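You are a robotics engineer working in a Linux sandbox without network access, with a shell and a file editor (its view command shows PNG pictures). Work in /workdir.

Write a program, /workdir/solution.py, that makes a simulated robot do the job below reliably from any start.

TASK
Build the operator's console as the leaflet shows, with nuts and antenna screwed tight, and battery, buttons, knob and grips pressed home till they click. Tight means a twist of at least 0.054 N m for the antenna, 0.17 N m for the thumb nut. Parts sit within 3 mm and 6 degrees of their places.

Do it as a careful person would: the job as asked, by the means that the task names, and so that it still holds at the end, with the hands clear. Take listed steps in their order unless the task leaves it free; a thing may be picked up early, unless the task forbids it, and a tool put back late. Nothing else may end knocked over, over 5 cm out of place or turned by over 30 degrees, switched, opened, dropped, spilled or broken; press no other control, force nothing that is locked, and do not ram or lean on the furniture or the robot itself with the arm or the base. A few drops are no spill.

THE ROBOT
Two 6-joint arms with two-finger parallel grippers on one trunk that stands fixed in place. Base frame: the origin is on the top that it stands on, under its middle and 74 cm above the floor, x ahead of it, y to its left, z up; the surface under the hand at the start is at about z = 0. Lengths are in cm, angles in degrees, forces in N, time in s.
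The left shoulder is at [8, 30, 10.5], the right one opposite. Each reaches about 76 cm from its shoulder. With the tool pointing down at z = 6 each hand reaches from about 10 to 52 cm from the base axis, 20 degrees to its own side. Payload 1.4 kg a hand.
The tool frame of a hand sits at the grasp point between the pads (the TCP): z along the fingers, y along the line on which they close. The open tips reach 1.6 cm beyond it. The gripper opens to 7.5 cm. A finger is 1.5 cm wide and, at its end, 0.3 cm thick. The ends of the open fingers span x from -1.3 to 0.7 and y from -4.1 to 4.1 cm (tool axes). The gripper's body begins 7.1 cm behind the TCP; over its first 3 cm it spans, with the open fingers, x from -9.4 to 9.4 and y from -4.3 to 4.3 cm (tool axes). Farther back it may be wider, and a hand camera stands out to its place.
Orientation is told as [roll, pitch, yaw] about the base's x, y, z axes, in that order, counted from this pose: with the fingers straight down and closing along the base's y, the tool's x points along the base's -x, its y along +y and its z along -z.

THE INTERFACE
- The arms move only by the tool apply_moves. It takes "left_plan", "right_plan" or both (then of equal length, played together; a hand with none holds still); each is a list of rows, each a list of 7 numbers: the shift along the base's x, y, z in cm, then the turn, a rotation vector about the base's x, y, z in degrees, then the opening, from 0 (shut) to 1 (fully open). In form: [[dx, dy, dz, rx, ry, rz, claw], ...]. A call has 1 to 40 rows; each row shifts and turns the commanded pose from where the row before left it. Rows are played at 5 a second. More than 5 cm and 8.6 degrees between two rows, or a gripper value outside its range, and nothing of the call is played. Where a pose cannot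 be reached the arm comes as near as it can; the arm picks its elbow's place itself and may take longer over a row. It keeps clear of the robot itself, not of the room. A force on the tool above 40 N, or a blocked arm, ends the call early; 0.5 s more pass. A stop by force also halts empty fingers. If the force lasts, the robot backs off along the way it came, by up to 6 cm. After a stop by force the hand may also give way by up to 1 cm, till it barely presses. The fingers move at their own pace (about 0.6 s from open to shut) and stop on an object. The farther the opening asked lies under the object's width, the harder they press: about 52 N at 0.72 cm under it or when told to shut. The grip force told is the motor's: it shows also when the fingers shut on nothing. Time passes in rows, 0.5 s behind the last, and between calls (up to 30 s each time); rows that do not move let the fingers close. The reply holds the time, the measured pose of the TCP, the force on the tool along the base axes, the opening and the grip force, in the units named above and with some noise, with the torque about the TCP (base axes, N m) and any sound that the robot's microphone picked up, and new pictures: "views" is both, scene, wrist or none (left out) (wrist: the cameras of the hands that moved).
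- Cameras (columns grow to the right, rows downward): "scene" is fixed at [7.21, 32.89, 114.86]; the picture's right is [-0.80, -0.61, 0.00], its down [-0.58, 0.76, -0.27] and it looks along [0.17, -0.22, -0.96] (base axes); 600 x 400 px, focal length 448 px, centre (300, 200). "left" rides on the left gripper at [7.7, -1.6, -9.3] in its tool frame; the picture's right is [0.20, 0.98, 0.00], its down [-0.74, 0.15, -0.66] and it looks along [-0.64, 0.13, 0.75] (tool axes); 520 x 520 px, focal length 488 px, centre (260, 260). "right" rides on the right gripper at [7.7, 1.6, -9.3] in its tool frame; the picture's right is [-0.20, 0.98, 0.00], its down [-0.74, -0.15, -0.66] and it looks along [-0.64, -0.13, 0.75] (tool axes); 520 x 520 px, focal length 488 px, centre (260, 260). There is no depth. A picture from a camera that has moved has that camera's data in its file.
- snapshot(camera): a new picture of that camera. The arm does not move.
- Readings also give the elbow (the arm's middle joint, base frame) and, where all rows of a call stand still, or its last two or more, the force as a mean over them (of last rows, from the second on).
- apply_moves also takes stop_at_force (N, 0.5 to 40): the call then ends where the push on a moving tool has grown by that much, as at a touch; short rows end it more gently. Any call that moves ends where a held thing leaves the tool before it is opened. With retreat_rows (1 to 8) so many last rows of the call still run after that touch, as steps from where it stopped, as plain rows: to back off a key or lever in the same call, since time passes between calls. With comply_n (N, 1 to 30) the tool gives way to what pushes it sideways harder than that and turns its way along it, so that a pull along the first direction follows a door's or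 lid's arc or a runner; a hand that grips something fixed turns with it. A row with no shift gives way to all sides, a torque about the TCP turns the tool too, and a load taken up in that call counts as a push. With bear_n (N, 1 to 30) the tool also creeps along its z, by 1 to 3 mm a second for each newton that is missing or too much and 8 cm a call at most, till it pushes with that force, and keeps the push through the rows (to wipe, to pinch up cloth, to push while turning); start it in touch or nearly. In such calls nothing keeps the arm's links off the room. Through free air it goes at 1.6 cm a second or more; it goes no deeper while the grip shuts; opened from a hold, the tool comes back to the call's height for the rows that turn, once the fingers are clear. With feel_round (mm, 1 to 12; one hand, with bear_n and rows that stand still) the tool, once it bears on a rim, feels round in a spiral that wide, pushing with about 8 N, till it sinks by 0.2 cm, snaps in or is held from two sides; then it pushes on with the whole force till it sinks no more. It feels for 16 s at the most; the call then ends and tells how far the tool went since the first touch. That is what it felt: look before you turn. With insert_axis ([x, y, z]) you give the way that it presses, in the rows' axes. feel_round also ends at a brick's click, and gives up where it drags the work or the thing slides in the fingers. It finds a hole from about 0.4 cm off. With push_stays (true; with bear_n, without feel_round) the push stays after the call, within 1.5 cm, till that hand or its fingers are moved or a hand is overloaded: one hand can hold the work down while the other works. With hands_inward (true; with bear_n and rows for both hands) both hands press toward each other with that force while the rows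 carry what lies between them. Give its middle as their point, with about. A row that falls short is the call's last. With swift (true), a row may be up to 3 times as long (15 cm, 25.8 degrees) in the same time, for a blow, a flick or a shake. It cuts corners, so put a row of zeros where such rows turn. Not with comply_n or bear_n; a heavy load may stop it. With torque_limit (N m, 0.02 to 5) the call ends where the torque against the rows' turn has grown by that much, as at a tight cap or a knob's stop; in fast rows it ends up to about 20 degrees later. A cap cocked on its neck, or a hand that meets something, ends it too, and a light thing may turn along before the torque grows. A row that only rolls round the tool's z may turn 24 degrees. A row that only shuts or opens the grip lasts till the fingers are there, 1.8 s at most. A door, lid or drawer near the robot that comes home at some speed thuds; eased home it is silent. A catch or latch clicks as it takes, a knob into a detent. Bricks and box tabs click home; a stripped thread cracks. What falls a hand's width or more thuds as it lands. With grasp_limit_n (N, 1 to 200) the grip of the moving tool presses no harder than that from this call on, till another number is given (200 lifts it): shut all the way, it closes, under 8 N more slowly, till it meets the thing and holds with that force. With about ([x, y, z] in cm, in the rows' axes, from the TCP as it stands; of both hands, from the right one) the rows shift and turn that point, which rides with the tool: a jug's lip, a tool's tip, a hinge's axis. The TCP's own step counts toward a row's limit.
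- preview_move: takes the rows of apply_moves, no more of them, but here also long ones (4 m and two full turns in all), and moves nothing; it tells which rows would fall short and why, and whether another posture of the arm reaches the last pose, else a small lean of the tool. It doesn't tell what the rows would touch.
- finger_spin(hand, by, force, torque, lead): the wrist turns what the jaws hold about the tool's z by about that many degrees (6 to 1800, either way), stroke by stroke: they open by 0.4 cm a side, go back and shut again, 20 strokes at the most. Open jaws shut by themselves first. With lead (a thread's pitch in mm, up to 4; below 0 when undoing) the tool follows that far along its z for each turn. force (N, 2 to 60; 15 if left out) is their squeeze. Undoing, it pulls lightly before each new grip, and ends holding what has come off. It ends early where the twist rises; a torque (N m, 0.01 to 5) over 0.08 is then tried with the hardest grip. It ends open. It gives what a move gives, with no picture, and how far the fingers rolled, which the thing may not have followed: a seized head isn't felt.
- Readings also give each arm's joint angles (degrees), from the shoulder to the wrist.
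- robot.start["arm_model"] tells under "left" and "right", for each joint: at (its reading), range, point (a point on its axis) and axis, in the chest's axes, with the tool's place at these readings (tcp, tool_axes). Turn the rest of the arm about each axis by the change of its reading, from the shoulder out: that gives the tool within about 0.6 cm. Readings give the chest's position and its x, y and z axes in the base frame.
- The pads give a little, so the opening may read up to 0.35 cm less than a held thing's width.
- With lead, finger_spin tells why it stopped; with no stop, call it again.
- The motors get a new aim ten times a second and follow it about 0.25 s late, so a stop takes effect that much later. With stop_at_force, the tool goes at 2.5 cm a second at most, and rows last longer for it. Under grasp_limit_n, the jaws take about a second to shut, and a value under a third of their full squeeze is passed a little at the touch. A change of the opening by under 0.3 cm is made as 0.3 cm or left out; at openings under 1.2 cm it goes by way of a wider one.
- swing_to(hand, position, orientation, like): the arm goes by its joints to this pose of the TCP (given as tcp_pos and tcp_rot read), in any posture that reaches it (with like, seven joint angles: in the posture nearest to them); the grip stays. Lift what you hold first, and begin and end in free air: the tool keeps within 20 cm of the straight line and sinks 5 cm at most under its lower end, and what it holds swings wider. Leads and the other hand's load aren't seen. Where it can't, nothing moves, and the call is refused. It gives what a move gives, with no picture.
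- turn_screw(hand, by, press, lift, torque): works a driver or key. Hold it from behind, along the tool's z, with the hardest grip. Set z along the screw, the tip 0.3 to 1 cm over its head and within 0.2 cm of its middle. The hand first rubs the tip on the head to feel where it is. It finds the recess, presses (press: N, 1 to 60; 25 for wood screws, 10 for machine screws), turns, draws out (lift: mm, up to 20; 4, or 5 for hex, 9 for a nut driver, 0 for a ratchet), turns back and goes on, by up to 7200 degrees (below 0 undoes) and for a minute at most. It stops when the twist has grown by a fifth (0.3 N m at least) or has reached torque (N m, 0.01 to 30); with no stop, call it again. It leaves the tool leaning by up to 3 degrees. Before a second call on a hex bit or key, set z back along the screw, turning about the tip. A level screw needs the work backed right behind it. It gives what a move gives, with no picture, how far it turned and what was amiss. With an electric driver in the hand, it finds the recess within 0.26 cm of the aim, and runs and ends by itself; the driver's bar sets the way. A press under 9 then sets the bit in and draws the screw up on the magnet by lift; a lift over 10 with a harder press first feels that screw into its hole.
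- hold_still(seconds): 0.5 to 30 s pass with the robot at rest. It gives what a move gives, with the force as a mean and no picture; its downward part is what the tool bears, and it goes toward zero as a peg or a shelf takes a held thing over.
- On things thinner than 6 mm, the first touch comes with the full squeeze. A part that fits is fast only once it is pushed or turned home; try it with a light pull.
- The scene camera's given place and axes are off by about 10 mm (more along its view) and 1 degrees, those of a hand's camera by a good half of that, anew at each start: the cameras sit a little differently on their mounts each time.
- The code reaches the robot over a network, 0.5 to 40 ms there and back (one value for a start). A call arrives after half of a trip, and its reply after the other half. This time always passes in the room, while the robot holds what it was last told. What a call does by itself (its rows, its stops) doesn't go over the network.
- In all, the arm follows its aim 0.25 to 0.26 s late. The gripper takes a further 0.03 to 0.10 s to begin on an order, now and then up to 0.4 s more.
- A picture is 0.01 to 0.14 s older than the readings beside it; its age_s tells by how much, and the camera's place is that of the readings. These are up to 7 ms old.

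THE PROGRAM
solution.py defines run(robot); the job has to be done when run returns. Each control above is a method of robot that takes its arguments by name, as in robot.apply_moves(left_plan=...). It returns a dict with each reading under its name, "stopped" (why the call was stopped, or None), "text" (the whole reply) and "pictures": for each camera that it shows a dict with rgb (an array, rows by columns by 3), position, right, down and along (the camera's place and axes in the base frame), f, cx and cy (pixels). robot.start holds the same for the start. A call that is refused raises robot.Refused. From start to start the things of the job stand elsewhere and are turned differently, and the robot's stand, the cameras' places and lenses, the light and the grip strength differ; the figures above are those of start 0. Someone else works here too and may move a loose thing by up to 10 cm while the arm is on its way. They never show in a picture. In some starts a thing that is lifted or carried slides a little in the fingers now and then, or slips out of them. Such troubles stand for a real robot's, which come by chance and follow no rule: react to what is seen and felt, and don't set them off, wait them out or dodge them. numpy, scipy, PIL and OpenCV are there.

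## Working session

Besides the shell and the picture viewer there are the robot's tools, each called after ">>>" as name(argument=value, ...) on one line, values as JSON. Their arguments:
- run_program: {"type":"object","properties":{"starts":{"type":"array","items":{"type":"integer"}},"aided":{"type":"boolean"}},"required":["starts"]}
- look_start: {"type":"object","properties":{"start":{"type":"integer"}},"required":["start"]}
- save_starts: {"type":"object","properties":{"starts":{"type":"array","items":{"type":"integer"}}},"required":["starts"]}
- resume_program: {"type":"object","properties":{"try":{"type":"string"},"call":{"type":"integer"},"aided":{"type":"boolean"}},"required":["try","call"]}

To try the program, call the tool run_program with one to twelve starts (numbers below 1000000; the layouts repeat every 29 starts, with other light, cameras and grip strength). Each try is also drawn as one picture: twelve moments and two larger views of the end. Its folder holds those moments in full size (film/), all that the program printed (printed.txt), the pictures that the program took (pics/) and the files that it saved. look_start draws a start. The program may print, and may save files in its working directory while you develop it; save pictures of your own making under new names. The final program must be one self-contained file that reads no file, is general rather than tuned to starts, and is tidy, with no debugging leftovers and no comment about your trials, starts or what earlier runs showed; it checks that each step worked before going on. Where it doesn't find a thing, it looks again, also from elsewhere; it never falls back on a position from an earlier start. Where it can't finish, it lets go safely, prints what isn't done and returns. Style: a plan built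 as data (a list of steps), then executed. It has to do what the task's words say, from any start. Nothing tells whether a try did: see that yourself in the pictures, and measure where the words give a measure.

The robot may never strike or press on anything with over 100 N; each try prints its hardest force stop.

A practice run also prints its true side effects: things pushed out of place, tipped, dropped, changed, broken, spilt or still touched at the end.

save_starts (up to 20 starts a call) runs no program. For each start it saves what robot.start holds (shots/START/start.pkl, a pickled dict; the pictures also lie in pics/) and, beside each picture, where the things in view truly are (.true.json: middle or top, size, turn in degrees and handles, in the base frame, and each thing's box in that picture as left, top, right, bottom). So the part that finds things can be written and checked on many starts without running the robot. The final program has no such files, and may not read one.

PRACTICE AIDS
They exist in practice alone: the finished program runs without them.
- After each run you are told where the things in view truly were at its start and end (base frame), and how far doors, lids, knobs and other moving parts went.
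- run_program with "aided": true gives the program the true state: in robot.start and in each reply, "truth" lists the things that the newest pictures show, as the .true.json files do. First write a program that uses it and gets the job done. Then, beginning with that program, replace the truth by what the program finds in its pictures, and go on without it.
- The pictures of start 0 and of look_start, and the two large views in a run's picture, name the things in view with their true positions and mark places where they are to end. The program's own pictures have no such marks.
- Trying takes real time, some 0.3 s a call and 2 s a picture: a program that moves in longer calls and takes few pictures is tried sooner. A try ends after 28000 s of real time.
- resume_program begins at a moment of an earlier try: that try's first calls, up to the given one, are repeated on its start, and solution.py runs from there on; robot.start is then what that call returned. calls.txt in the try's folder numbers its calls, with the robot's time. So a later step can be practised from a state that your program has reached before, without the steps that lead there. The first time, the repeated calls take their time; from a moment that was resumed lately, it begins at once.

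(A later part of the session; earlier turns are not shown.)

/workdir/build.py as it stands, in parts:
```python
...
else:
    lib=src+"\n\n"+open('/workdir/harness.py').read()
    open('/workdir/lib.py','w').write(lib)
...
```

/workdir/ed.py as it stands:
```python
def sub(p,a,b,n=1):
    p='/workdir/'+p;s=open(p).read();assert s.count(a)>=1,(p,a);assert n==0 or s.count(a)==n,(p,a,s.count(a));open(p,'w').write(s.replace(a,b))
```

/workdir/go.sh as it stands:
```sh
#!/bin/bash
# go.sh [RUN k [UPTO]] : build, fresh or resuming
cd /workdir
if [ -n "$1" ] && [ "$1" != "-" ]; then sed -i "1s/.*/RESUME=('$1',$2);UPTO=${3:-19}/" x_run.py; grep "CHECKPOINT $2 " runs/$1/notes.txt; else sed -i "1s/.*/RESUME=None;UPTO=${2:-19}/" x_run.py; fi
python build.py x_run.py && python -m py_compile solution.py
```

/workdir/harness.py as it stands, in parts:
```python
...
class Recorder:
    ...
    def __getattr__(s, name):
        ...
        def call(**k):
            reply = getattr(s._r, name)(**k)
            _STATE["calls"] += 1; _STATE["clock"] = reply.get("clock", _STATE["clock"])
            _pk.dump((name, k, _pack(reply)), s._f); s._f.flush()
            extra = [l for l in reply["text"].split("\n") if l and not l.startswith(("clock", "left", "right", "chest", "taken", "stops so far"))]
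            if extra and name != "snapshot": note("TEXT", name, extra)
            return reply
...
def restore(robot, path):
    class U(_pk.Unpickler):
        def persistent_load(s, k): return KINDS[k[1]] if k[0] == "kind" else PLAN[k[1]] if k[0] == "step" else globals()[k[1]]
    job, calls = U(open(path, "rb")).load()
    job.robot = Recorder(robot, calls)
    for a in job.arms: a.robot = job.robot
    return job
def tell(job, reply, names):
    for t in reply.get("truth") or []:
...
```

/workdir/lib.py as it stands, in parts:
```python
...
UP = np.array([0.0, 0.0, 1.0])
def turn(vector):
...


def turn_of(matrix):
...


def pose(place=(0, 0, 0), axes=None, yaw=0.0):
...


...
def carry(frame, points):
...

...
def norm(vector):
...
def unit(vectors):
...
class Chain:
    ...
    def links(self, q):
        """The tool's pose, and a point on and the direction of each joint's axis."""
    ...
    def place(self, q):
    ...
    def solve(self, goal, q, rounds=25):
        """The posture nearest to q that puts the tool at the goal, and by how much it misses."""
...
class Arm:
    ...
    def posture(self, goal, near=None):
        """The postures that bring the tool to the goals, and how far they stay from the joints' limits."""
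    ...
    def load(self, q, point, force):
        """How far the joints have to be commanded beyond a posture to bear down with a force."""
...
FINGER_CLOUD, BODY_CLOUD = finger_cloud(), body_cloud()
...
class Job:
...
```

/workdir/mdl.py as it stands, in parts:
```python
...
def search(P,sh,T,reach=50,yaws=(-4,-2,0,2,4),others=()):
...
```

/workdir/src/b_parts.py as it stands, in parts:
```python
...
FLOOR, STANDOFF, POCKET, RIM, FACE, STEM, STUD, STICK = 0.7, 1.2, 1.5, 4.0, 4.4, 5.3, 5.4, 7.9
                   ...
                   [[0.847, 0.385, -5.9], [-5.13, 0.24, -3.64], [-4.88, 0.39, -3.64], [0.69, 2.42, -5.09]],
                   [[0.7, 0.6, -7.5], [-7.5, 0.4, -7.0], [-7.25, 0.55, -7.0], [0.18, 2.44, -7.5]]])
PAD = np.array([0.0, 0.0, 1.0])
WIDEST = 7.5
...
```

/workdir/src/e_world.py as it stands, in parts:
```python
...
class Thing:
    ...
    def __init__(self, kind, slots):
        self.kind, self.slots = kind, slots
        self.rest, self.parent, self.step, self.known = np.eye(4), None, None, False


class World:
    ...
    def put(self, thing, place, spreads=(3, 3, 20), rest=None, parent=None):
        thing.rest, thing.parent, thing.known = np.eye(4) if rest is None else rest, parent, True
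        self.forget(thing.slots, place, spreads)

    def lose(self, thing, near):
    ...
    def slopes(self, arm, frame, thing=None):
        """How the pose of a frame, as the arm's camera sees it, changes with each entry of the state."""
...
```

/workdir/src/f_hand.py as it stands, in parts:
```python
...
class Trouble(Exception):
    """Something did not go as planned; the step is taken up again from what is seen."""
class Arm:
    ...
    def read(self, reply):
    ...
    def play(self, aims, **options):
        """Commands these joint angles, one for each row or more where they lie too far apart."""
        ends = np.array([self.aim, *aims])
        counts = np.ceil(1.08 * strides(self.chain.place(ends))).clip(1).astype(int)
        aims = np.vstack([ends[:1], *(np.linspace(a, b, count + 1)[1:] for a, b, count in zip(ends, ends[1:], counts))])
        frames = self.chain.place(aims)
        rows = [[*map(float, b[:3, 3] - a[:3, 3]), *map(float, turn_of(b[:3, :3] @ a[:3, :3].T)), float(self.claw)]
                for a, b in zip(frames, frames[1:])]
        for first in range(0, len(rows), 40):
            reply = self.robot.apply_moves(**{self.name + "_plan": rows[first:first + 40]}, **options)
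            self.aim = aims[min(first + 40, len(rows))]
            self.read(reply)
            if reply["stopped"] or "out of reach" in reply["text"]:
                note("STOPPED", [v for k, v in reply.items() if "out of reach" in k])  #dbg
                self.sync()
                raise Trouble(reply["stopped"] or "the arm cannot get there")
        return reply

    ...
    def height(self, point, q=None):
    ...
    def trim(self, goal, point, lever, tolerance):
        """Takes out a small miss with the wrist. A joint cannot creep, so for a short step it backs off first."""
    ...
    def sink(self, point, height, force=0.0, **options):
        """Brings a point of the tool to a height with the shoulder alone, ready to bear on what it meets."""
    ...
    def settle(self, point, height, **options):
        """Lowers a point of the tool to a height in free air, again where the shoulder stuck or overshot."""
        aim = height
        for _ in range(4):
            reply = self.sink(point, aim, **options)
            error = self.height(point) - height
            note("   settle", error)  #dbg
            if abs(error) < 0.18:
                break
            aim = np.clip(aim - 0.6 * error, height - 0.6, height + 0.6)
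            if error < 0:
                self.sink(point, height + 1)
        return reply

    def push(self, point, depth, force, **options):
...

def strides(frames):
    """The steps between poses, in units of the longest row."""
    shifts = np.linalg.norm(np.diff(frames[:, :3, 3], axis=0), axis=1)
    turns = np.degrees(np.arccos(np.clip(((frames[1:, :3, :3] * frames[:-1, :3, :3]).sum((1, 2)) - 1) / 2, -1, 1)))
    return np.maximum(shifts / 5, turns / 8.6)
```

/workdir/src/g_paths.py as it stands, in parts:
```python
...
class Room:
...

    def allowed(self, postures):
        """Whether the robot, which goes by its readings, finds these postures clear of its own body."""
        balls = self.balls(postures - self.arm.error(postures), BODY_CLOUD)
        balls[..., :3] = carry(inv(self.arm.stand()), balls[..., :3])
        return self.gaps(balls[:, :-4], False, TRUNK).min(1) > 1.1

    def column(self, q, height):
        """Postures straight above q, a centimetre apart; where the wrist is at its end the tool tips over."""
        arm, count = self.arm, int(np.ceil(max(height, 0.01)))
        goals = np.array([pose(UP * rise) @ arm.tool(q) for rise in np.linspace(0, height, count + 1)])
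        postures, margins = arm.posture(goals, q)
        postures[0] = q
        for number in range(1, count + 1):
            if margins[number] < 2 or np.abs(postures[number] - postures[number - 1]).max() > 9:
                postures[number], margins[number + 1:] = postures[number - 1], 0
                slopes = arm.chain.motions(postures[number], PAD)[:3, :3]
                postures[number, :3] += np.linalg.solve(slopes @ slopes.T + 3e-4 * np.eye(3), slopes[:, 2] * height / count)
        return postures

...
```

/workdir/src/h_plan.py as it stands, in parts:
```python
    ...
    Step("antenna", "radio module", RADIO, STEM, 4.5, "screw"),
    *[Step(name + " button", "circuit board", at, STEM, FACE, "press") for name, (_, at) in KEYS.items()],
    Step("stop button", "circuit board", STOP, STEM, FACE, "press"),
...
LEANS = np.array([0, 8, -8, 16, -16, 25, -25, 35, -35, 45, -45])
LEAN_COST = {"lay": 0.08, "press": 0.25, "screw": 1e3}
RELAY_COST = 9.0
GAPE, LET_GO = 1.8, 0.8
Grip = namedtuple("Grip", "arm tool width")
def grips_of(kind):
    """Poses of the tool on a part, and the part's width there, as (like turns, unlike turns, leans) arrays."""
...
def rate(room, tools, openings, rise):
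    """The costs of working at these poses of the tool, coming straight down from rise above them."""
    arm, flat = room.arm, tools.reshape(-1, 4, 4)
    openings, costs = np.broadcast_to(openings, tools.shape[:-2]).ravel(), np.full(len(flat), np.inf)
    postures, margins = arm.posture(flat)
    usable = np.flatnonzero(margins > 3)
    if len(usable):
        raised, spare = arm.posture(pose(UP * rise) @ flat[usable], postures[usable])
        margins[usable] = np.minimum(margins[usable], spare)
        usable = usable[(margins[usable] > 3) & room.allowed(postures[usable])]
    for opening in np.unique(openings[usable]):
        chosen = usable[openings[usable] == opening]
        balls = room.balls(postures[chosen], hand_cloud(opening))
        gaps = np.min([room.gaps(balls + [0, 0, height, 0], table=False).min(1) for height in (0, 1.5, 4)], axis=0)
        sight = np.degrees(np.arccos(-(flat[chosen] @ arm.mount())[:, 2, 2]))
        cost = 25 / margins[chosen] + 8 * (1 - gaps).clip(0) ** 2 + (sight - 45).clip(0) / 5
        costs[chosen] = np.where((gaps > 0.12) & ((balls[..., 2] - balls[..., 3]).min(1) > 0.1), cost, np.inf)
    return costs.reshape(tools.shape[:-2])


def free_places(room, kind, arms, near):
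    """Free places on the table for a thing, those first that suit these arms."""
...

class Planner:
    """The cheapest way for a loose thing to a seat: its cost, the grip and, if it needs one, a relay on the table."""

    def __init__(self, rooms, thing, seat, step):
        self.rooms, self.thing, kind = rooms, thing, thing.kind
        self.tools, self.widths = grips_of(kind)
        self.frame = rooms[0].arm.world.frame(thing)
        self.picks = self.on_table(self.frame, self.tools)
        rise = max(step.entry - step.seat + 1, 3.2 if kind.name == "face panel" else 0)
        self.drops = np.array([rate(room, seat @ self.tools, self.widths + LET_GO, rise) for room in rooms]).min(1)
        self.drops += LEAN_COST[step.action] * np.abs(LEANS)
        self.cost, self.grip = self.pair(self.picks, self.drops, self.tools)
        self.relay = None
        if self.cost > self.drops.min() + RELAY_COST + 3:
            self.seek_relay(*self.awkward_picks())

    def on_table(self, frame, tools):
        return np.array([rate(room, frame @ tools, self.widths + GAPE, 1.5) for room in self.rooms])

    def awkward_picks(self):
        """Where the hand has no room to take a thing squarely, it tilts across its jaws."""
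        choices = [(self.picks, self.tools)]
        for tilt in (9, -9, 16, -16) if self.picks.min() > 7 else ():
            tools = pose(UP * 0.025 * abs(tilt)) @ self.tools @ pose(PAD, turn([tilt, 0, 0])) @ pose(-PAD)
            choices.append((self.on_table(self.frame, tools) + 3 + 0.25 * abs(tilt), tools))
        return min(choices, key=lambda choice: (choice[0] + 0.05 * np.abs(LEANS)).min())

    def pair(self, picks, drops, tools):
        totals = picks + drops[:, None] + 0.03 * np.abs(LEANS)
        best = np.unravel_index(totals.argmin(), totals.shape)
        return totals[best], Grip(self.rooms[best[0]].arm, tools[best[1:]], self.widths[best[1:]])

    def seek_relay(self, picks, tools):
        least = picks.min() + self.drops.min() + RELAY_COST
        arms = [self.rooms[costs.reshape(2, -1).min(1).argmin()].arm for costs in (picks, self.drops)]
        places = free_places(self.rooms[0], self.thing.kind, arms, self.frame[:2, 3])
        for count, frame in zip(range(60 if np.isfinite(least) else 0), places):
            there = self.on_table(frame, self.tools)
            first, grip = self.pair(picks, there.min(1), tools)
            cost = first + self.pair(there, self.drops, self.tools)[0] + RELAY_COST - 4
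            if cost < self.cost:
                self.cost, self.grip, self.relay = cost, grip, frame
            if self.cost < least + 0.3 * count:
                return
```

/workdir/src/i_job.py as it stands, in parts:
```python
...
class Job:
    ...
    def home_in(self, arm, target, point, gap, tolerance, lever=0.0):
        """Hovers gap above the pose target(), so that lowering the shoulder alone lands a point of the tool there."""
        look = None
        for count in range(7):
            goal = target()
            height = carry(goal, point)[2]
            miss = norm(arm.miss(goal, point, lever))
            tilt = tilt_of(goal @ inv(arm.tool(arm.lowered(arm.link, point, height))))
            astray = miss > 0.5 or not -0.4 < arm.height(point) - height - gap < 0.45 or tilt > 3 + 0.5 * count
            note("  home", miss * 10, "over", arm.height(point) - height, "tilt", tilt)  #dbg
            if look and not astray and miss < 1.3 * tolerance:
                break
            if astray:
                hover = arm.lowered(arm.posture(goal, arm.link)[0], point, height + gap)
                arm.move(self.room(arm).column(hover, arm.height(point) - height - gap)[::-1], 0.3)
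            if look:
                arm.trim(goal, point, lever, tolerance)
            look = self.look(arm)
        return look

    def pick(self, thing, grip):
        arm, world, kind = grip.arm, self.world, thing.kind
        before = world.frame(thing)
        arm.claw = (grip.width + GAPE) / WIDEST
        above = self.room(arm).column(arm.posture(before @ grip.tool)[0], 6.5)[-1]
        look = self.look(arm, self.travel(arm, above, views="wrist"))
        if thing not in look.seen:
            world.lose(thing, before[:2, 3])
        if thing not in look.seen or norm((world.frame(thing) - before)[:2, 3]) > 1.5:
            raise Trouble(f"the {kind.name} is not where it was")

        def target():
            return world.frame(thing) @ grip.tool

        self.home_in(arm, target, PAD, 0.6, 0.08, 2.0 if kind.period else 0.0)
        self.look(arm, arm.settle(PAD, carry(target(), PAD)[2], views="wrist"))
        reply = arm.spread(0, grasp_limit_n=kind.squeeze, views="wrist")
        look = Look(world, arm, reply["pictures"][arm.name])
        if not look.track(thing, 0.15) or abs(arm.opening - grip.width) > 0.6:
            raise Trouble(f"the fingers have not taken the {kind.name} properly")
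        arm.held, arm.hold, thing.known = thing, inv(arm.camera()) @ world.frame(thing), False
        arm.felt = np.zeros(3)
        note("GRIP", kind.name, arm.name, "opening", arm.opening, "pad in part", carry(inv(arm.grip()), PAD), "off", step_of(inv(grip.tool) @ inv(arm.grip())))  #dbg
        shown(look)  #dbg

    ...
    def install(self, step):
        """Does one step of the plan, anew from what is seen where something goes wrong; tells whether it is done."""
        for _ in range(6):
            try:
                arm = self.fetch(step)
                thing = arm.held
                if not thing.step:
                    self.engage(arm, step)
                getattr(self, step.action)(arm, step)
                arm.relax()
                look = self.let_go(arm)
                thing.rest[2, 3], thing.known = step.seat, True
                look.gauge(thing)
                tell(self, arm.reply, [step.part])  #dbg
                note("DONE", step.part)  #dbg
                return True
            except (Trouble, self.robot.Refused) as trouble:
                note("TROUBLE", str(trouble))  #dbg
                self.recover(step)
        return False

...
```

```bash
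cd /workdir; cat > t33.py <<'E'
from lib import *
import pickle,re,collections
class R: start=pickle.load(open('shots/0/start.pkl','rb'))
job=Job(R);arm=job.arms[0]
D=pickle.load(open('runs/021_start0/guard.pkl','rb'));C=collections.Counter();B=[]
for az,yaw,lean,side,h,op,fr,text in D:
    m=re.search(r"\(row (\d+): ([^;]*); short by ([\d.]+) cm and ([\d.]+)",text)
    if not m: C[text[:60]]+=1;continue
    k=int(m[1]);C[m[2]+(' first' if k==1 else '')]+=1
    if 'body' in m[2] and k>1:
        r=16-.4*(k-1)+min(float(m[3]),.4);T=fr[k-1].copy();T[:3,3]+=turn([0,0,az])@[min(float(m[3]),.4),0,0]
        q,mg=arm.posture(T)
        B.append((az,yaw,lean,side,h,op,r,float(m[3]),float(m[4]),*q,mg))
for k,v in C.most_common(): print(v,k)
B=np.array(B);pickle.dump(B,open('tmp/guardB.pkl','wb'))
print('min r by |yaw| (rows) and lean (cols), h<=2.5, side=0 or any')
for a,b in ((0,20),(20,40),(40,60),(60,80),(80,112)):
    print(a,b,[ (lambda s:np.sort(B[s,6]).round(1)[[0,len(B[s])//2,-1]].tolist() if s.any() else None)((abs(B[:,1])>=a)&(abs(B[:,1])<b)&(B[:,2]>=l)&(B[:,2]<l+10)&(B[:,4]<3)) for l in range(0,50,10)])
print(np.percentile(B[:,7],[10,50,90,99]),np.percentile(B[:,8],[50,90,99]))
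E
NOTES=/dev/null python t33.py
```

```text
346 the arm would meet the robot's body
61 joint 4 at its end (1 is at the shoulder) first
13 joint 4 at its end (1 is at the shoulder)
min r by |yaw| (rows) and lean (cols), h<=2.5, side=0 or any
0 20 [[7.6, 13.2, 16.0], [7.2, 12.4, 14.0], [9.2, 10.4, 11.6], [7.1, 9.1, 10.4], [5.2, 7.6, 10.4]]
20 40 [[8.8, 13.6, 15.6], [7.9, 10.3, 11.5], [5.2, 9.2, 11.2], [4.4, 8.3, 8.4], [4.0, 6.4, 10.0]]
40 60 [[8.8, 11.9, 13.2], [7.6, 10.0, 11.9], [6.0, 7.1, 8.4], [5.6, 9.2, 12.0], [6.0, 9.2, 9.6]]
60 80 [[9.6, 10.7, 12.4], [7.6, 8.8, 9.2], [6.8, 8.0, 12.0], [6.0, 7.6, 12.0], [5.2, 6.4, 6.4]]
80 112 [[10.0, 12.4, 14.8], [8.7, 9.2, 13.2], [7.6, 11.2, 12.7], [6.7, 8.0, 12.4], [5.9, 6.4, 11.5]]
[0.3 0.5 0.7 0.7] [0. 0. 0.]
```

```bash
cd /workdir; cat > t34.py <<'E'
from lib import *
import pickle
from scipy.optimize import least_squares
class R: start=pickle.load(open('shots/0/start.pkl','rb'))
job=Job(R);arm=job.arms[0]
B=pickle.load(open('tmp/guardB.pkl','rb'));B=B[B[:,-1]>0];Q=B[:,9:15]
T,piv,ax=arm.chain.links(Q);op=B[:,5]
def seg(P,a,b):
    d=b-a;t=(((P-a[:,None])*d[:,None]).sum(-1)/(d*d).sum(-1)[:,None]).clip(0,1);return np.linalg.norm(P-a[:,None]-t[...,None]*d[:,None],axis=-1)
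def cyl(P,c,r,top):
    s=np.linalg.norm(P[...,:2]-c,axis=-1)-r;o=P[...,2]-top;return np.hypot(s.clip(0),o.clip(0))+np.maximum(s,o).clip(None,0)
def gaps(x):
    rb,zb,ru,rs,cx,cz,cr,bx,by,bz,br,ux,uy,uz,ur,fr,pl,px,wr=x
    G={}
    f=FINGER_CLOUD[::3]
    G['fing']=(np.concatenate([(f[None]+np.outer(op/2,[0,1,0])[:,None])*[1,s,1] for s in(1,-1)],1),fr)
    G['cam']=(np.array([[cx,-1.63,cz]])[None].repeat(len(op),0),cr)
    G['back']=(np.array([[bx,y,bz] for y in np.linspace(-by,by,5)])[None].repeat(len(op),0),br)
    G['body']=(np.array([[xx,y,uz] for xx in np.linspace(-7,ux,6) for y in np.linspace(-uy,uy,5)])[None].repeat(len(op),0),ur)
    G['wrist']=(np.array([[-4.4,0,-14.]])[None].repeat(len(op),0),wr)
    out={}
    for k,(p,r) in G.items():
        P=p@T[:,:3,:3].swapaxes(1,2)+T[:,None,:3,3]
        out[k,'base']=cyl(P,[6,30],rb,zb).min(1)-r
        out[k,'upper']=seg(P,piv[:,1],piv[:,2]).min(1)-r-ru
        out[k,'sh']=seg(P,piv[:,1]-2*ax[:,1],piv[:,1]+2*ax[:,1]).min(1)-r-rs
        d=np.abs(P-[6,30,0])-[px,10,pl];out[k,'plate']=(np.linalg.norm(d.clip(0),axis=-1)+d.max(-1).clip(None,0)).min(1)-r
    return out
x0=np.array([4,7,3,3.5, 7.7,-9.3,2.5, -8.4,2.5,-6,1.5, 1,3,-9,1.5, .5,2,3.6,4.5])
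best=None
for t in range(8):
    s=least_squares(lambda x:np.r_[np.min(list(gaps(x).values()),0),0.15*(x-x0)],x0+np.random.default_rng(t).normal(0,.7*(t>0),len(x0)),loss='soft_l1',f_scale=.3,max_nfev=60)
    if best is None or s.cost<best.cost: best=s
x=best.x;print(dict(zip('rb zb ru rs cx cz cr bx by bz br ux uy uz ur fr pl px wr'.split(),x.round(2).tolist())))
g=gaps(x);K=list(g);A=np.array(list(g.values()));m=A.min(0);w=A.argmin(0)
print(len(m),np.percentile(m,[1,5,25,50,75,95,99]))
for i,k in enumerate(K):
    if (w==i).any(): print(k,(w==i).sum(),np.percentile(m[w==i],[0,10,50,90,100]))
for i in np.argsort(-m)[:10]: print(B[i,:8].round(1),K[w[i]],m[i].round(1))
E
NOTES=/dev/null python t34.py
```

```text
{'rb': 4.01, 'zb': 7.0, 'ru': 4.93, 'rs': 3.5, 'cx': 8.07, 'cz': -14.56, 'cr': 2.24, 'bx': -4.46, 'by': 3.92, 'bz': -1.82, 'br': -0.7, 'ux': -0.78, 'uy': 2.26, 'uz': -5.85, 'ur': 2.05, 'fr': -0.4, 'pl': 6.81, 'px': 3.88, 'wr': 4.5}
341 [-1.32 -0.7  -0.25 -0.    0.24  0.77  1.13]
('fing', 'base') 2 [-0.52 -0.41 -0.    0.41  0.51]
('fing', 'upper') 60 [-0.81 -0.47 -0.01  0.5   1.01]
('fing', 'plate') 103 [-1.82 -0.82  0.04  0.61  1.63]
('cam', 'upper') 86 [-1.37 -0.4   0.02  0.41  0.77]
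('back', 'upper') 7 [-0.15 -0.13 -0.01  0.67  0.76]
('back', 'plate') 10 [-0.25 -0.24 -0.08  0.19  0.24]
('body', 'upper') 56 [-0.53 -0.35 -0.03  0.56  1.15]
('body', 'plate') 17 [-1.18 -0.55 -0.02  0.36  1.09]
[-69.1  49.5  32.5   6.3   7.    5.2  10.4   0.4] ('fing', 'plate') 1.6
[57.  56.6 23.8  0.   4.   1.7 11.1  0.3] ('fing', 'plate') 1.3
[51.3  4.2 35.7 -0.   4.   1.7 10.   0.4] ('fing', 'plate') 1.2
[-14.6  91.9  26.9   3.1   7.    1.7   8.4   0.5] ('body', 'upper') 1.2
[49.4 40.  25.8  0.   2.5  1.7  9.6  0.7] ('body', 'plate') 1.1
[-53.5 -62.1  43.6   0.    4.    3.6  10.8   0.6] ('fing', 'plate') 1.1
[-13.4 -67.5   4.4   0.   10.    1.7   8.8   0.7] ('fing', 'upper') 1.0
[ 4.4 76.4 23.4 -1.   7.   1.7  8.4  0.5] ('body', 'upper') 1.0
[-14.  -79.5  29.4   0.    7.    1.7   8.    0.7] ('fing', 'upper') 1.0
[ 42.1 -57.4   2.9   4.1  10.    1.7   8.8   0.5] ('fing', 'upper') 1.0
```

```bash
cd /workdir; python - <<'E'
from ed import sub
sub('src/b_parts.py',"[[0.7, 0.6, -7.5], [-7.5, 0.4, -7.0], [-7.25, 0.55, -7.0], [0.18, 2.44, -7.5]]","[[0.7, 0.6, -7.5], [-9.4, 0.4, -5.0], [-9.2, 1.0, -5.0], [0.18, 2.44, -7.5]]")
p='src/g_paths.py';s=open(p).read()
a=s.index("    def allowed(self");b=s.index("    def column(self")
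s=s[:a]+s[b:]
open(p,'w').write(s)
sub(p,'''        """Postures straight above q, a centimetre apart; where the wrist is at its end the tool tips over."""
        arm, count = self.arm, int(np.ceil(max(height, 0.01)))
        goals = np.array([pose(UP * rise) @ arm.tool(q) for rise in np.linspace(0, height, count + 1)])
''','''        """Postures above q, a centimetre apart; where the wrist is at its end the tool tips over."""
        arm, count = self.arm, int(np.ceil(max(height, 0.01)))
        tool = arm.tool(q)
        goals = np.array([pose(self.retreat(tool, rise)) @ tool for rise in np.linspace(0, height, count + 1)])
''')
sub(p,'''                postures[number, :3] += np.linalg.solve(slopes @ slopes.T + 3e-4 * np.eye(3), slopes[:, 2] * height / count)
''','''                shift = goals[number, :3, 3] - goals[number - 1, :3, 3]
                postures[number, :3] += np.linalg.solve(slopes @ slopes.T + 3e-4 * np.eye(3), slopes @ shift)
''')
sub(p,'''    def column(self, q, height):''','''    def retreat(self, tools, rise):
        """The shifts that take tools up by rise and, close to the arm's foot, away from that between the jaws."""
        away = (tools[..., :3, 3] - self.arm.chain.pivots[0]) * [1, 1, 0]
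        free = unit(np.cross(tools[..., :3, 1], UP))
        run = np.clip(17 - np.linalg.norm(away, axis=-1, keepdims=True), 0, max(rise - 1.5, 0))
        return UP * rise + run * free * (free * unit(away)).sum(-1, keepdims=True)

    def permits(self, tool, opening):
        """Asks the robot whether it finds the way down to a pose near its own body clear, with a little to spare."""
        arm = self.arm
        gaps = np.array([[6, 30], [6, -30], [0, 0]]) - tool[:2, 3]
        gap = min(gaps, key=norm)
        if norm(gap) > 20:
            return True
        down = self.column(arm.posture(pose([*0.6 * unit(gap), -0.2]) @ tool)[0], 7)[::-1]
        frames = arm.chain.place(np.vstack([np.linspace(arm.aim, down[0], 5)[:-1], down]))
        return "fall short" not in arm.robot.preview_move(**{arm.name + "_plan": rows_of(frames, opening / WIDEST)})["text"]

    def column(self, q, height):''')
p='src/f_hand.py'
sub(p,'''        frames = self.chain.place(aims)
        rows = [[*map(float, b[:3, 3] - a[:3, 3]), *map(float, turn_of(b[:3, :3] @ a[:3, :3].T)), float(self.claw)]
                for a, b in zip(frames, frames[1:])]
''','''        rows = rows_of(self.chain.place(aims), self.claw)
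''')
sub(p,'''def strides(frames):''','''def rows_of(frames, claw):
    return [[*map(float, b[:3, 3] - a[:3, 3]), *map(float, turn_of(b[:3, :3] @ a[:3, :3].T)), float(min(claw, 1))]
            for a, b in zip(frames, frames[1:])]


def strides(frames):''')
sub(p,'''            if abs(error) < 0.18:
                break
            aim = np.clip(aim - 0.6 * error, height - 0.6, height + 0.6)
            if error < 0:
                self.sink(point, height + 1)
        return reply
''','''            if abs(error) < (0.18 if tries else 0.4):
                return reply
            aim = np.clip(aim - 0.6 * error, height - 0.6, height + 0.6)
            if error < 0:
                self.sink(point, height + 1)
        raise Trouble("the hand does not get down")
''')
sub(p,'''        aim = height
        for _ in range(4):''','''        aim = height
        for tries in (4, 3, 2, 1, 0):''')
p='src/h_plan.py'
sub(p,"usable = usable[(margins[usable] > 3) & room.allowed(postures[usable])]","usable = usable[margins[usable] > 3]")
sub(p,'''        gaps = np.min([room.gaps(balls + [0, 0, height, 0], table=False).min(1) for height in (0, 1.5, 4)], axis=0)
''','''        shifts = [np.pad(room.retreat(flat[chosen], height), ((0, 0), (0, 1)))[:, None] for height in (0, 1.5, 4)]
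        gaps = np.min([room.gaps(balls + shift, table=False).min(1) for shift in shifts], axis=0)
''')
s=open(p).read();a=s.index("class Planner:")
s=s[:a]+'''class Planner:
    """The cheapest way for a loose thing to a seat: its cost, the grip and, if it needs one, a relay on the table."""

    def __init__(self, rooms, thing, seat, step):
        self.rooms, self.thing, kind = rooms, thing, thing.kind
        self.tools, self.widths = grips_of(kind)
        self.frame = rooms[0].arm.world.frame(thing)
        rise = max(step.entry - step.seat + 1, 3.2 if kind.name == "face panel" else 0)
        self.drops = np.array([rate(room, seat @ self.tools, self.widths + LET_GO, rise) for room in rooms]).min(1)
        self.drops += LEAN_COST[step.action] * np.abs(LEANS)
        self.picks = self.takes(self.tools)
        self.cost, self.grip = self.pair(self.picks, self.drops, self.tools, True)
        self.relay = None
        if self.cost > self.drops.min() + RELAY_COST + 3:
            self.seek_relay(*self.awkward_picks())

    def on_table(self, frame, tools):
        return np.array([rate(room, frame @ tools, self.widths + GAPE, 1.5) for room in self.rooms])

    def takes(self, tools):
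        """The costs of taking the thing where it is; grips like those that have failed cost more."""
        costs = self.on_table(self.frame, tools)
        for side, axes in self.thing.failures:
            costs[side] += 5 * (((self.frame @ tools)[..., :3, :3] * axes).sum((-1, -2)) > 2.85)
        return costs

    def awkward_picks(self):
        """Where the hand has no room to take a thing squarely, it tilts across its jaws."""
        anywhere = np.zeros(self.drops.shape)
        choices = [(self.pair(self.picks, anywhere, self.tools, True)[0], self.picks, self.tools)]
        for tilt in (9, -9, 16, -16) if choices[0][0] > 7 else ():
            tools = pose(UP * 0.025 * abs(tilt)) @ self.tools @ pose(PAD, turn([tilt, 0, 0])) @ pose(-PAD)
            picks = self.takes(tools) + 3 + 0.25 * abs(tilt)
            choices.append((self.pair(picks, anywhere, tools, True)[0], picks, tools))
        return min(choices, key=lambda choice: choice[0])[1:]

    def pair(self, picks, drops, tools, ask=False):
        """The best grip for both ends of a carry. Those that the robot, if asked, does not permit are struck out."""
        while True:
            totals = picks + drops[:, None] + 0.03 * np.abs(LEANS)
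            best = np.unravel_index(totals.argmin(), totals.shape)
            room, tool, width = self.rooms[best[0]], tools[best[1:]], self.widths[best[1:]]
            if not ask or np.isinf(totals[best]) or room.permits(self.frame @ tool, width + GAPE):
                return totals[best], Grip(room.arm, tool, width)
            picks[best] = np.inf

    def seek_relay(self, picks, tools):
        least = picks.min() + self.drops.min() + RELAY_COST
        arms = [self.rooms[costs.reshape(2, -1).min(1).argmin()].arm for costs in (picks, self.drops)]
        places = free_places(self.rooms[0], self.thing.kind, arms, self.frame[:2, 3])
        for count, frame in zip(range(60 if np.isfinite(least) else 0), places):
            there = self.on_table(frame, self.tools)
            first, grip = self.pair(picks, there.min(1), tools, True)
            cost = first + self.pair(there, self.drops, self.tools)[0] + RELAY_COST - 4
            if cost < self.cost:
                self.cost, self.grip, self.relay = cost, grip, frame
            if self.cost < least + 0.3 * count:
                return
'''
open(p,'w').write(s)
sub(p,'STEM, FACE, "press") for name','STEM, 4.6, "press") for name')
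sub('src/e_world.py',"self.rest, self.parent, self.step, self.known = np.eye(4), None, None, False","self.rest, self.parent, self.step, self.known = np.eye(4), None, None, False\n        self.failures = []")
sub('src/e_world.py',"None if rest is None else rest, parent, True" if 0 else "else rest, parent, True\n","else rest, parent, True\n        thing.failures = []\n")
sub('src/i_job.py','''        before = world.frame(thing)
''','''        before = world.frame(thing)
        thing.failures.append((self.arms.index(arm), (before @ grip.tool)[:3, :3]))
''')
sub('harness.py','''    for a in job.arms: a.robot = job.robot
    return job''','''    for a in job.arms: a.robot = job.robot
    for t in job.world.things: t.__dict__.setdefault("failures", [])
    return job''')
sub('harness.py','if extra and name != "snapshot"','if extra and name not in ("snapshot", "preview_move")')
E
awk -F'[][ ]' '$2>=660 && $2<=684' runs/020_start0/notes.txt | grep -E "home|trim|late" | sed 's/  */ /g; s/\[ /[/g' | cut -c1-70 | paste - - | head -30; cat replay.py | head -40
```

```text
[660 1069s] late [0. 0.01 0. -0. -0. 0. ] way [0 -1 0 0 0 0]	[660 1069s] home 4.72 over 0.81 tilt 0.77
[661 1069s] home 5.58 over 0.66 tilt 0.68	[662 1070s] late [0. 0.13 1.45 0.96 0.24 0.23] way [1 1 -1 1 -1 1]
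[662 1070s] trim [-1.96 2.25 0. ]	[663 1072s] late [-0. -0. 0. -0.53 0.21 -0. ] way [0 0 0 -1 -1 0]
[663 1072s] trim [-1.65 -2.54 0. ]	[664 1073s] late [0. 0. -0. 0.39 0.04 0. ] way [0 0 0 1 -1 0]
[664 1073s] trim [-0.62 -1.16 0. ]	[665 1074s] late [0. 0. -0. 0.58 0. 0. ] way [0 0 0 1 0 0]
[665 1074s] trim [-0.92 -1.92 0. ]	[666 1076s] late [0. 0. 0. 0.88 0. 0. ] way [0 0 0 1 0 0]
[666 1076s] trim [-1.68 -3.82 0. ]	[667 1078s] late [0. 0. -0. 0.87 0. 0. ] way [0 0 0 1 0 0]
[667 1078s] trim [-1.57 -3.54 0. ]	[668 1079s] late [0. 0. -0. 0.86 0. 0. ] way [0 0 0 1 0 0]
[669 1079s] home 4.68 over 0.08 tilt 1.67	[670 1080s] late [0. 0. 1.05 0.17 0.06 0. ] way [1 0 -1 1 1 0]
[670 1080s] trim [-0.72 4.02 0. ]	[671 1082s] late [-0. 0. 0. -0.53 -0.02 0. ] way [0 0 0 -1 -1 0]
[671 1082s] trim [-0.86 -2.54 0. ]	[672 1083s] late [0. 0. 0. -0.13 0. 0. ] way [0 0 0 1 0 0]
[672 1083s] trim [0.3 0.08 0. ]	[673 1083s] home 0.87 over 0.20 tilt 0.89
[673 1083s] trim [0.81 0.32 0. ]	[674 1085s] late [0. -0. 0. -0.07 0.22 0. ] way [0 0 0 -1 1 0]
[674 1085s] trim [0.32 -1.15 0. ]	[675 1087s] late [0. 0. -0. 0.29 0.01 0. ] way [0 0 0 1 1 0]
[675 1087s] trim [0.38 0.88 0. ]	[676 1088s] late [0. 0. -0. 0.17 -0. 0. ] way [0 0 0 -1 0 0]
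[676 1088s] trim [0.18 0.86 0. ]	[677 1090s] late [0. 0. -0. -0.38 0. 0. ] way [0 0 0 -1 0 0]
[677 1090s] trim [-0.59 -1.05 0. ]	[678 1092s] late [0. 0. -0. 0.49 0. 0. ] way [0 0 0 1 0 0]
[678 1092s] trim [-0.1 0.17 0. ]	[679 1092s] home 0.08 over -0.29 tilt 1.11
[680 1093s] late [0. 0. 0.5 -0.32 0.07 0. ] way [1 0 -1 1 1 0]	[680 1093s] trim [-0.2 3.89 0. ]
[681 1094s] late [0. 0. 0. -0.22 0.05 0. ] way [0 0 0 -1 -1 0]	[681 1094s] trim [-0.54 -0.85 0. ]
[682 1096s] late [0. 0. -0. 0.29 0. 0. ] way [0 0 0 1 0 0]	[682 1096s] trim [-0.13 0.18 0. ]
[683 1096s] home 0.33 over 0.34 tilt 0.66	[684 1099s] late [-0. 1.32 0. 0. 0. 0. ] way [0 1 0 0 0 0]
# replay.py RUN [upto]: feeds a log's pictures through the world model (cwd scratch)
import sys,pickle,json,glob
exec(open('/workdir/lib.py').read())
def entries(run):
    f=open(f'/workdir/runs/{run}/log.pkl','rb')
    while True:
        try: name,k,r=pickle.load(f)
        except EOFError: return
        for p in r['pictures'].values(): p['rgb']=cv2.imdecode(p['png'],1)[:,:,::-1]
        yield name,k,r
def truths(s):
    out=[]
    for f in glob.glob(f'/workdir/shots/{s%29}/pics/*.true.json'):
        d=json.load(open(f));d=d if isinstance(d,list) else d.get('things',d)
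        out+=[(t['name'],np.array(t.get('centre') or t.get('middle')),t.get('yaw',0)) for t in d]
    return out
class R: pass
def replay(run):
    _os.makedirs(run,exist_ok=True);_os.chdir(run)
    global _LOG;_LOG=None
    it=entries(run);r=R();r.start=next(it)[2];job=Job(r);_STATE['calls']=0
    for a in job.arms: job.look(a,r.start)
    for n,(name,k,rep) in enumerate(it,1):
        _STATE['calls']=n
        for a in job.arms:
            if a.name+'_tcp_pos' in rep: a.read(rep)
        for a in job.arms:
            if a.name in rep['pictures']: job.look(a,rep)
    _os.chdir('..');return job
if __name__=='__main__' and sys.argv[0].endswith('replay.py'):
  for run in sys.argv[1:]:
    t0=_tm.process_time();job=replay(run);w=job.world;tr=truths(int(run.split('start')[1]));bad=[]
    for t in w.things:
        c=[norm(p[:2]-w.state[t.slots[:2]]) for n,p,y in tr if n==t.kind.name]
        if t.known and len(c) and min(c)>1.5 and (t.kind.count==1 or len({tuple(p.round()) for n,p,y in tr if n==t.kind.name})==2): bad.append((t.kind.name,round(min(c),1)))
    print(run,'missing',[t.kind.name for t in w.things if not t.known],'off',bad,'cpu',round(_tm.process_time()-t0),[a.mounted for a in job.arms])
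```

```bash
cd /workdir; python - <<'E'
from ed import sub
p='src/i_job.py'
sub(p,'''            astray = miss > 0.5 or not -0.4 < arm.height(point) - height - gap < 0.45 or tilt > 3 + 0.5 * count
''','''            astray = miss > (0.5 if lever else 0.75) or tilt > 3 + 0.5 * count
''')
sub(p,'''            if look and not astray and miss < 1.3 * tolerance:
''','''            if look and not astray and miss < 1.3 * tolerance and arm.height(point) > height + 0.15:
''')
sub(p,'''            if look:
                arm.trim(goal, point, lever, tolerance)
''','''            if not -0.25 < arm.height(point) - height - gap < 0.45:
                arm.sink(point, height + gap)
            if look:
                arm.trim(goal, point, lever, tolerance)
''')
sub('src/f_hand.py','''        for _ in range(6):
            miss = self.miss''','''        for _ in range(4):
            miss = self.miss''')
E
sed -i "2a Room.permits=lambda s,t,o:True" t27.py; ./go.sh 020_start0 10 19; cd scratch; (NOTES=/dev/null python ../t27.py $(seq 0 14) > ../tmp/a.txt 2>&1 &) ; NOTES=/dev/null python ../t27.py $(seq 15 28) > ../tmp/b.txt 2>&1; sleep 8; cat ../tmp/a.txt ../tmp/b.txt | cut -c1-200
```

```text
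[688 1104s] CHECKPOINT 10 call 688
0 31,8 face:l0 yell:l-35>l0 blue:l25(24)>l0 7s
1 29,-13 joys:r16(12) face:l16 thum:l0>r0 dust:r-16(16) ball:l0(21)>r0 8s
2 31,-13 face:l16 6s
3 33,-14 joys:l0>r0 batt:l-35>r0 face:l25(13) ball:l0>r0 6s
4 30,-3 radi:r25(32)>r0 face:l8 6s
5 30,18 face:l0 ante:r-16>l0 gree:r0>l0 6s
6 31,9 radi:l16(16) face:l16>l0 thum:l-35>r0 ball:r0>l0 7s
7 32,-13 batt:r16>r0 face:l25(13) 6s
8 31,-2 face:l8 5s
9 34,3 joys:l-8(15) batt:r-8>l0 circ:r0>l0 face:l0 thum:r-35>r0 yell:l-16(14) 7s
10 32,8 face:l0 yell:l-16(15) 6s
11 27,4 joys:l-35>l0 joys:?l0(inf) radi:r8(13) face:l0 thum:r0>l0 thum:l-8>r0 blue:r-35>l0 stop:?l0(inf) dust:l0(inf) ball:?l0(inf) 13s
12 40,59 joys:r0>l8 joys:l-35>l0 radi:l16(13) batt:l0(28)>l25(21) circ:r0>l8 face:l8 thum:l-8(25022)>l-25(25008) ante:r0>l0 ball:l-35>l0 5s
13 31,2 joys:l25(21) face:l0 6s
14 31,18 circ:r-8>l0 face:l25(12) ante:r0>l0 gree:r0>l0 6s
15 31,14 joys:l-35>l0 face:l8 gree:r0>l0 dust:r0>l0 6s
16 31,17 circ:r16>l0 face:l0 ante:r0>l0 yell:l25>l0 9s
17 33,-14 joys:l0>r0 face:l25(13) thum:l0>r0 dust:l-35>r0 7s
18 29,17 face:l25(13) thum:r-8>l0 gree:r0>l0 7s
19 32,-13 joys:l0>r0 face:l25(13) 6s
20 32,17 circ:l25(13) face:l0 ante:r0>l0 blue:r0>l0 whit:?r0(20)>l0 dial:?l8(13) 7s
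21 32,-3 face:l8 thum:l-16>r0 6s
22 29,-3 batt:r25>l0 face:l0 thum:r-35>r0 10s
23 28,17 circ:r8>l0 face:l0 thum:l0(inf) whit:?l0(inf) stop:?l0(inf) dial:?l0(inf) 11s
24 32,9 joys:l-8>l0 face:l0 6s
25 31,3 radi:r-8(12) face:l16 gree:r0(23)>l0 7s
26 31,8 batt:l-35>l0 face:l16>l0 6s
27 34,16 batt:l-16>l0 face:l0 5s
28 32,19 face:l-8 thum:l0>l0 ante:r0>l0 7s
```

>>> resume_program(try="020_start0", call=688, aided=true)

```text
start 0: the program ran to its end; ended at 1527 s after 286 calls; force stops 3, the hardest at 42 N; side effects: console panel is still touched; picture: runs/022_start0/film.png
truly, at the start (base frame, cm): circuit board middle [48.1, -9.4, 2.1], turned -73.0 degrees; face panel middle [47.7, 41.0, 1.0], turned -90.0 degrees; radio module middle [17.2, -5.1, 2.3], turned 30.0 degrees; joystick module middle [48.4, 11.2, 3.6], turned 26.0 degrees; dust boot middle [30.9, 40.1, 1.0], turned 146.0 degrees; joystick module middle [26.7, -15.0, 3.6], turned -139.0 degrees; dust boot middle [24.0, -35.3, 1.0], turned -17.0 degrees; battery middle [45.8, 3.3, 1.2], turned 7.0 degrees; antenna middle [39.6, -35.9, 3.1], turned -120.0 degrees; ball grip middle [31.5, 55.7, 1.4], turned -33.0 degrees; thumb nut middle [13.8, 39.5, 0.8], turned -20.0 degrees; ball grip middle [18.8, -29.1, 1.4], turned -98.0 degrees; thumb nut middle [15.3, 4.2, 0.8], turned -105.0 degrees; green button middle [45.6, -41.1, 0.7], turned -24.0 degrees; yellow button middle [15.1, 34.9, 0.7], turned -12.0 degrees; blue button middle [53.6, 8.9, 0.7], turned 172.0 degrees
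truly, at the end (base frame, cm): face panel middle [31.7, 8.0, 5.0], turned -90.0 degrees; joystick module middle [27.7, 16.1, 4.3], turned 0.0 degrees; dust boot middle [30.9, 40.1, 1.0], turned 146.0 degrees; joystick module middle [27.7, 0.1, 4.3], turned 90.0 degrees; dust boot middle [24.0, -35.3, 1.0], turned -17.0 degrees; antenna middle [36.1, 0.2, 7.6], turned -48.0 degrees; ball grip middle [31.5, 55.7, 1.4], turned -33.0 degrees; thumb nut middle [32.3, -2.8, 5.1], turned 42.0 degrees; ball grip middle [18.8, -29.1, 1.4], turned -98.0 degrees; blue button middle [27.4, 6.7, 5.3], turned -47.0 degrees; white button middle [27.4, 4.0, 5.3], turned 45.0 degrees; dial knob middle [36.2, 10.8, 5.4], turned -134.0 degrees; stop button middle [36.1, 5.4, 5.8], turned 55.0 degrees; console case middle [31.7, 8.0, 2.7], turned -90.0 degrees; leaflet middle [67.2, 7.2, 13.3], turned -90.0 degrees; tennis ball middle [48.9, -28.1, 3.7], turned 94.0 degrees
FAILED step 14
cpu 35
```

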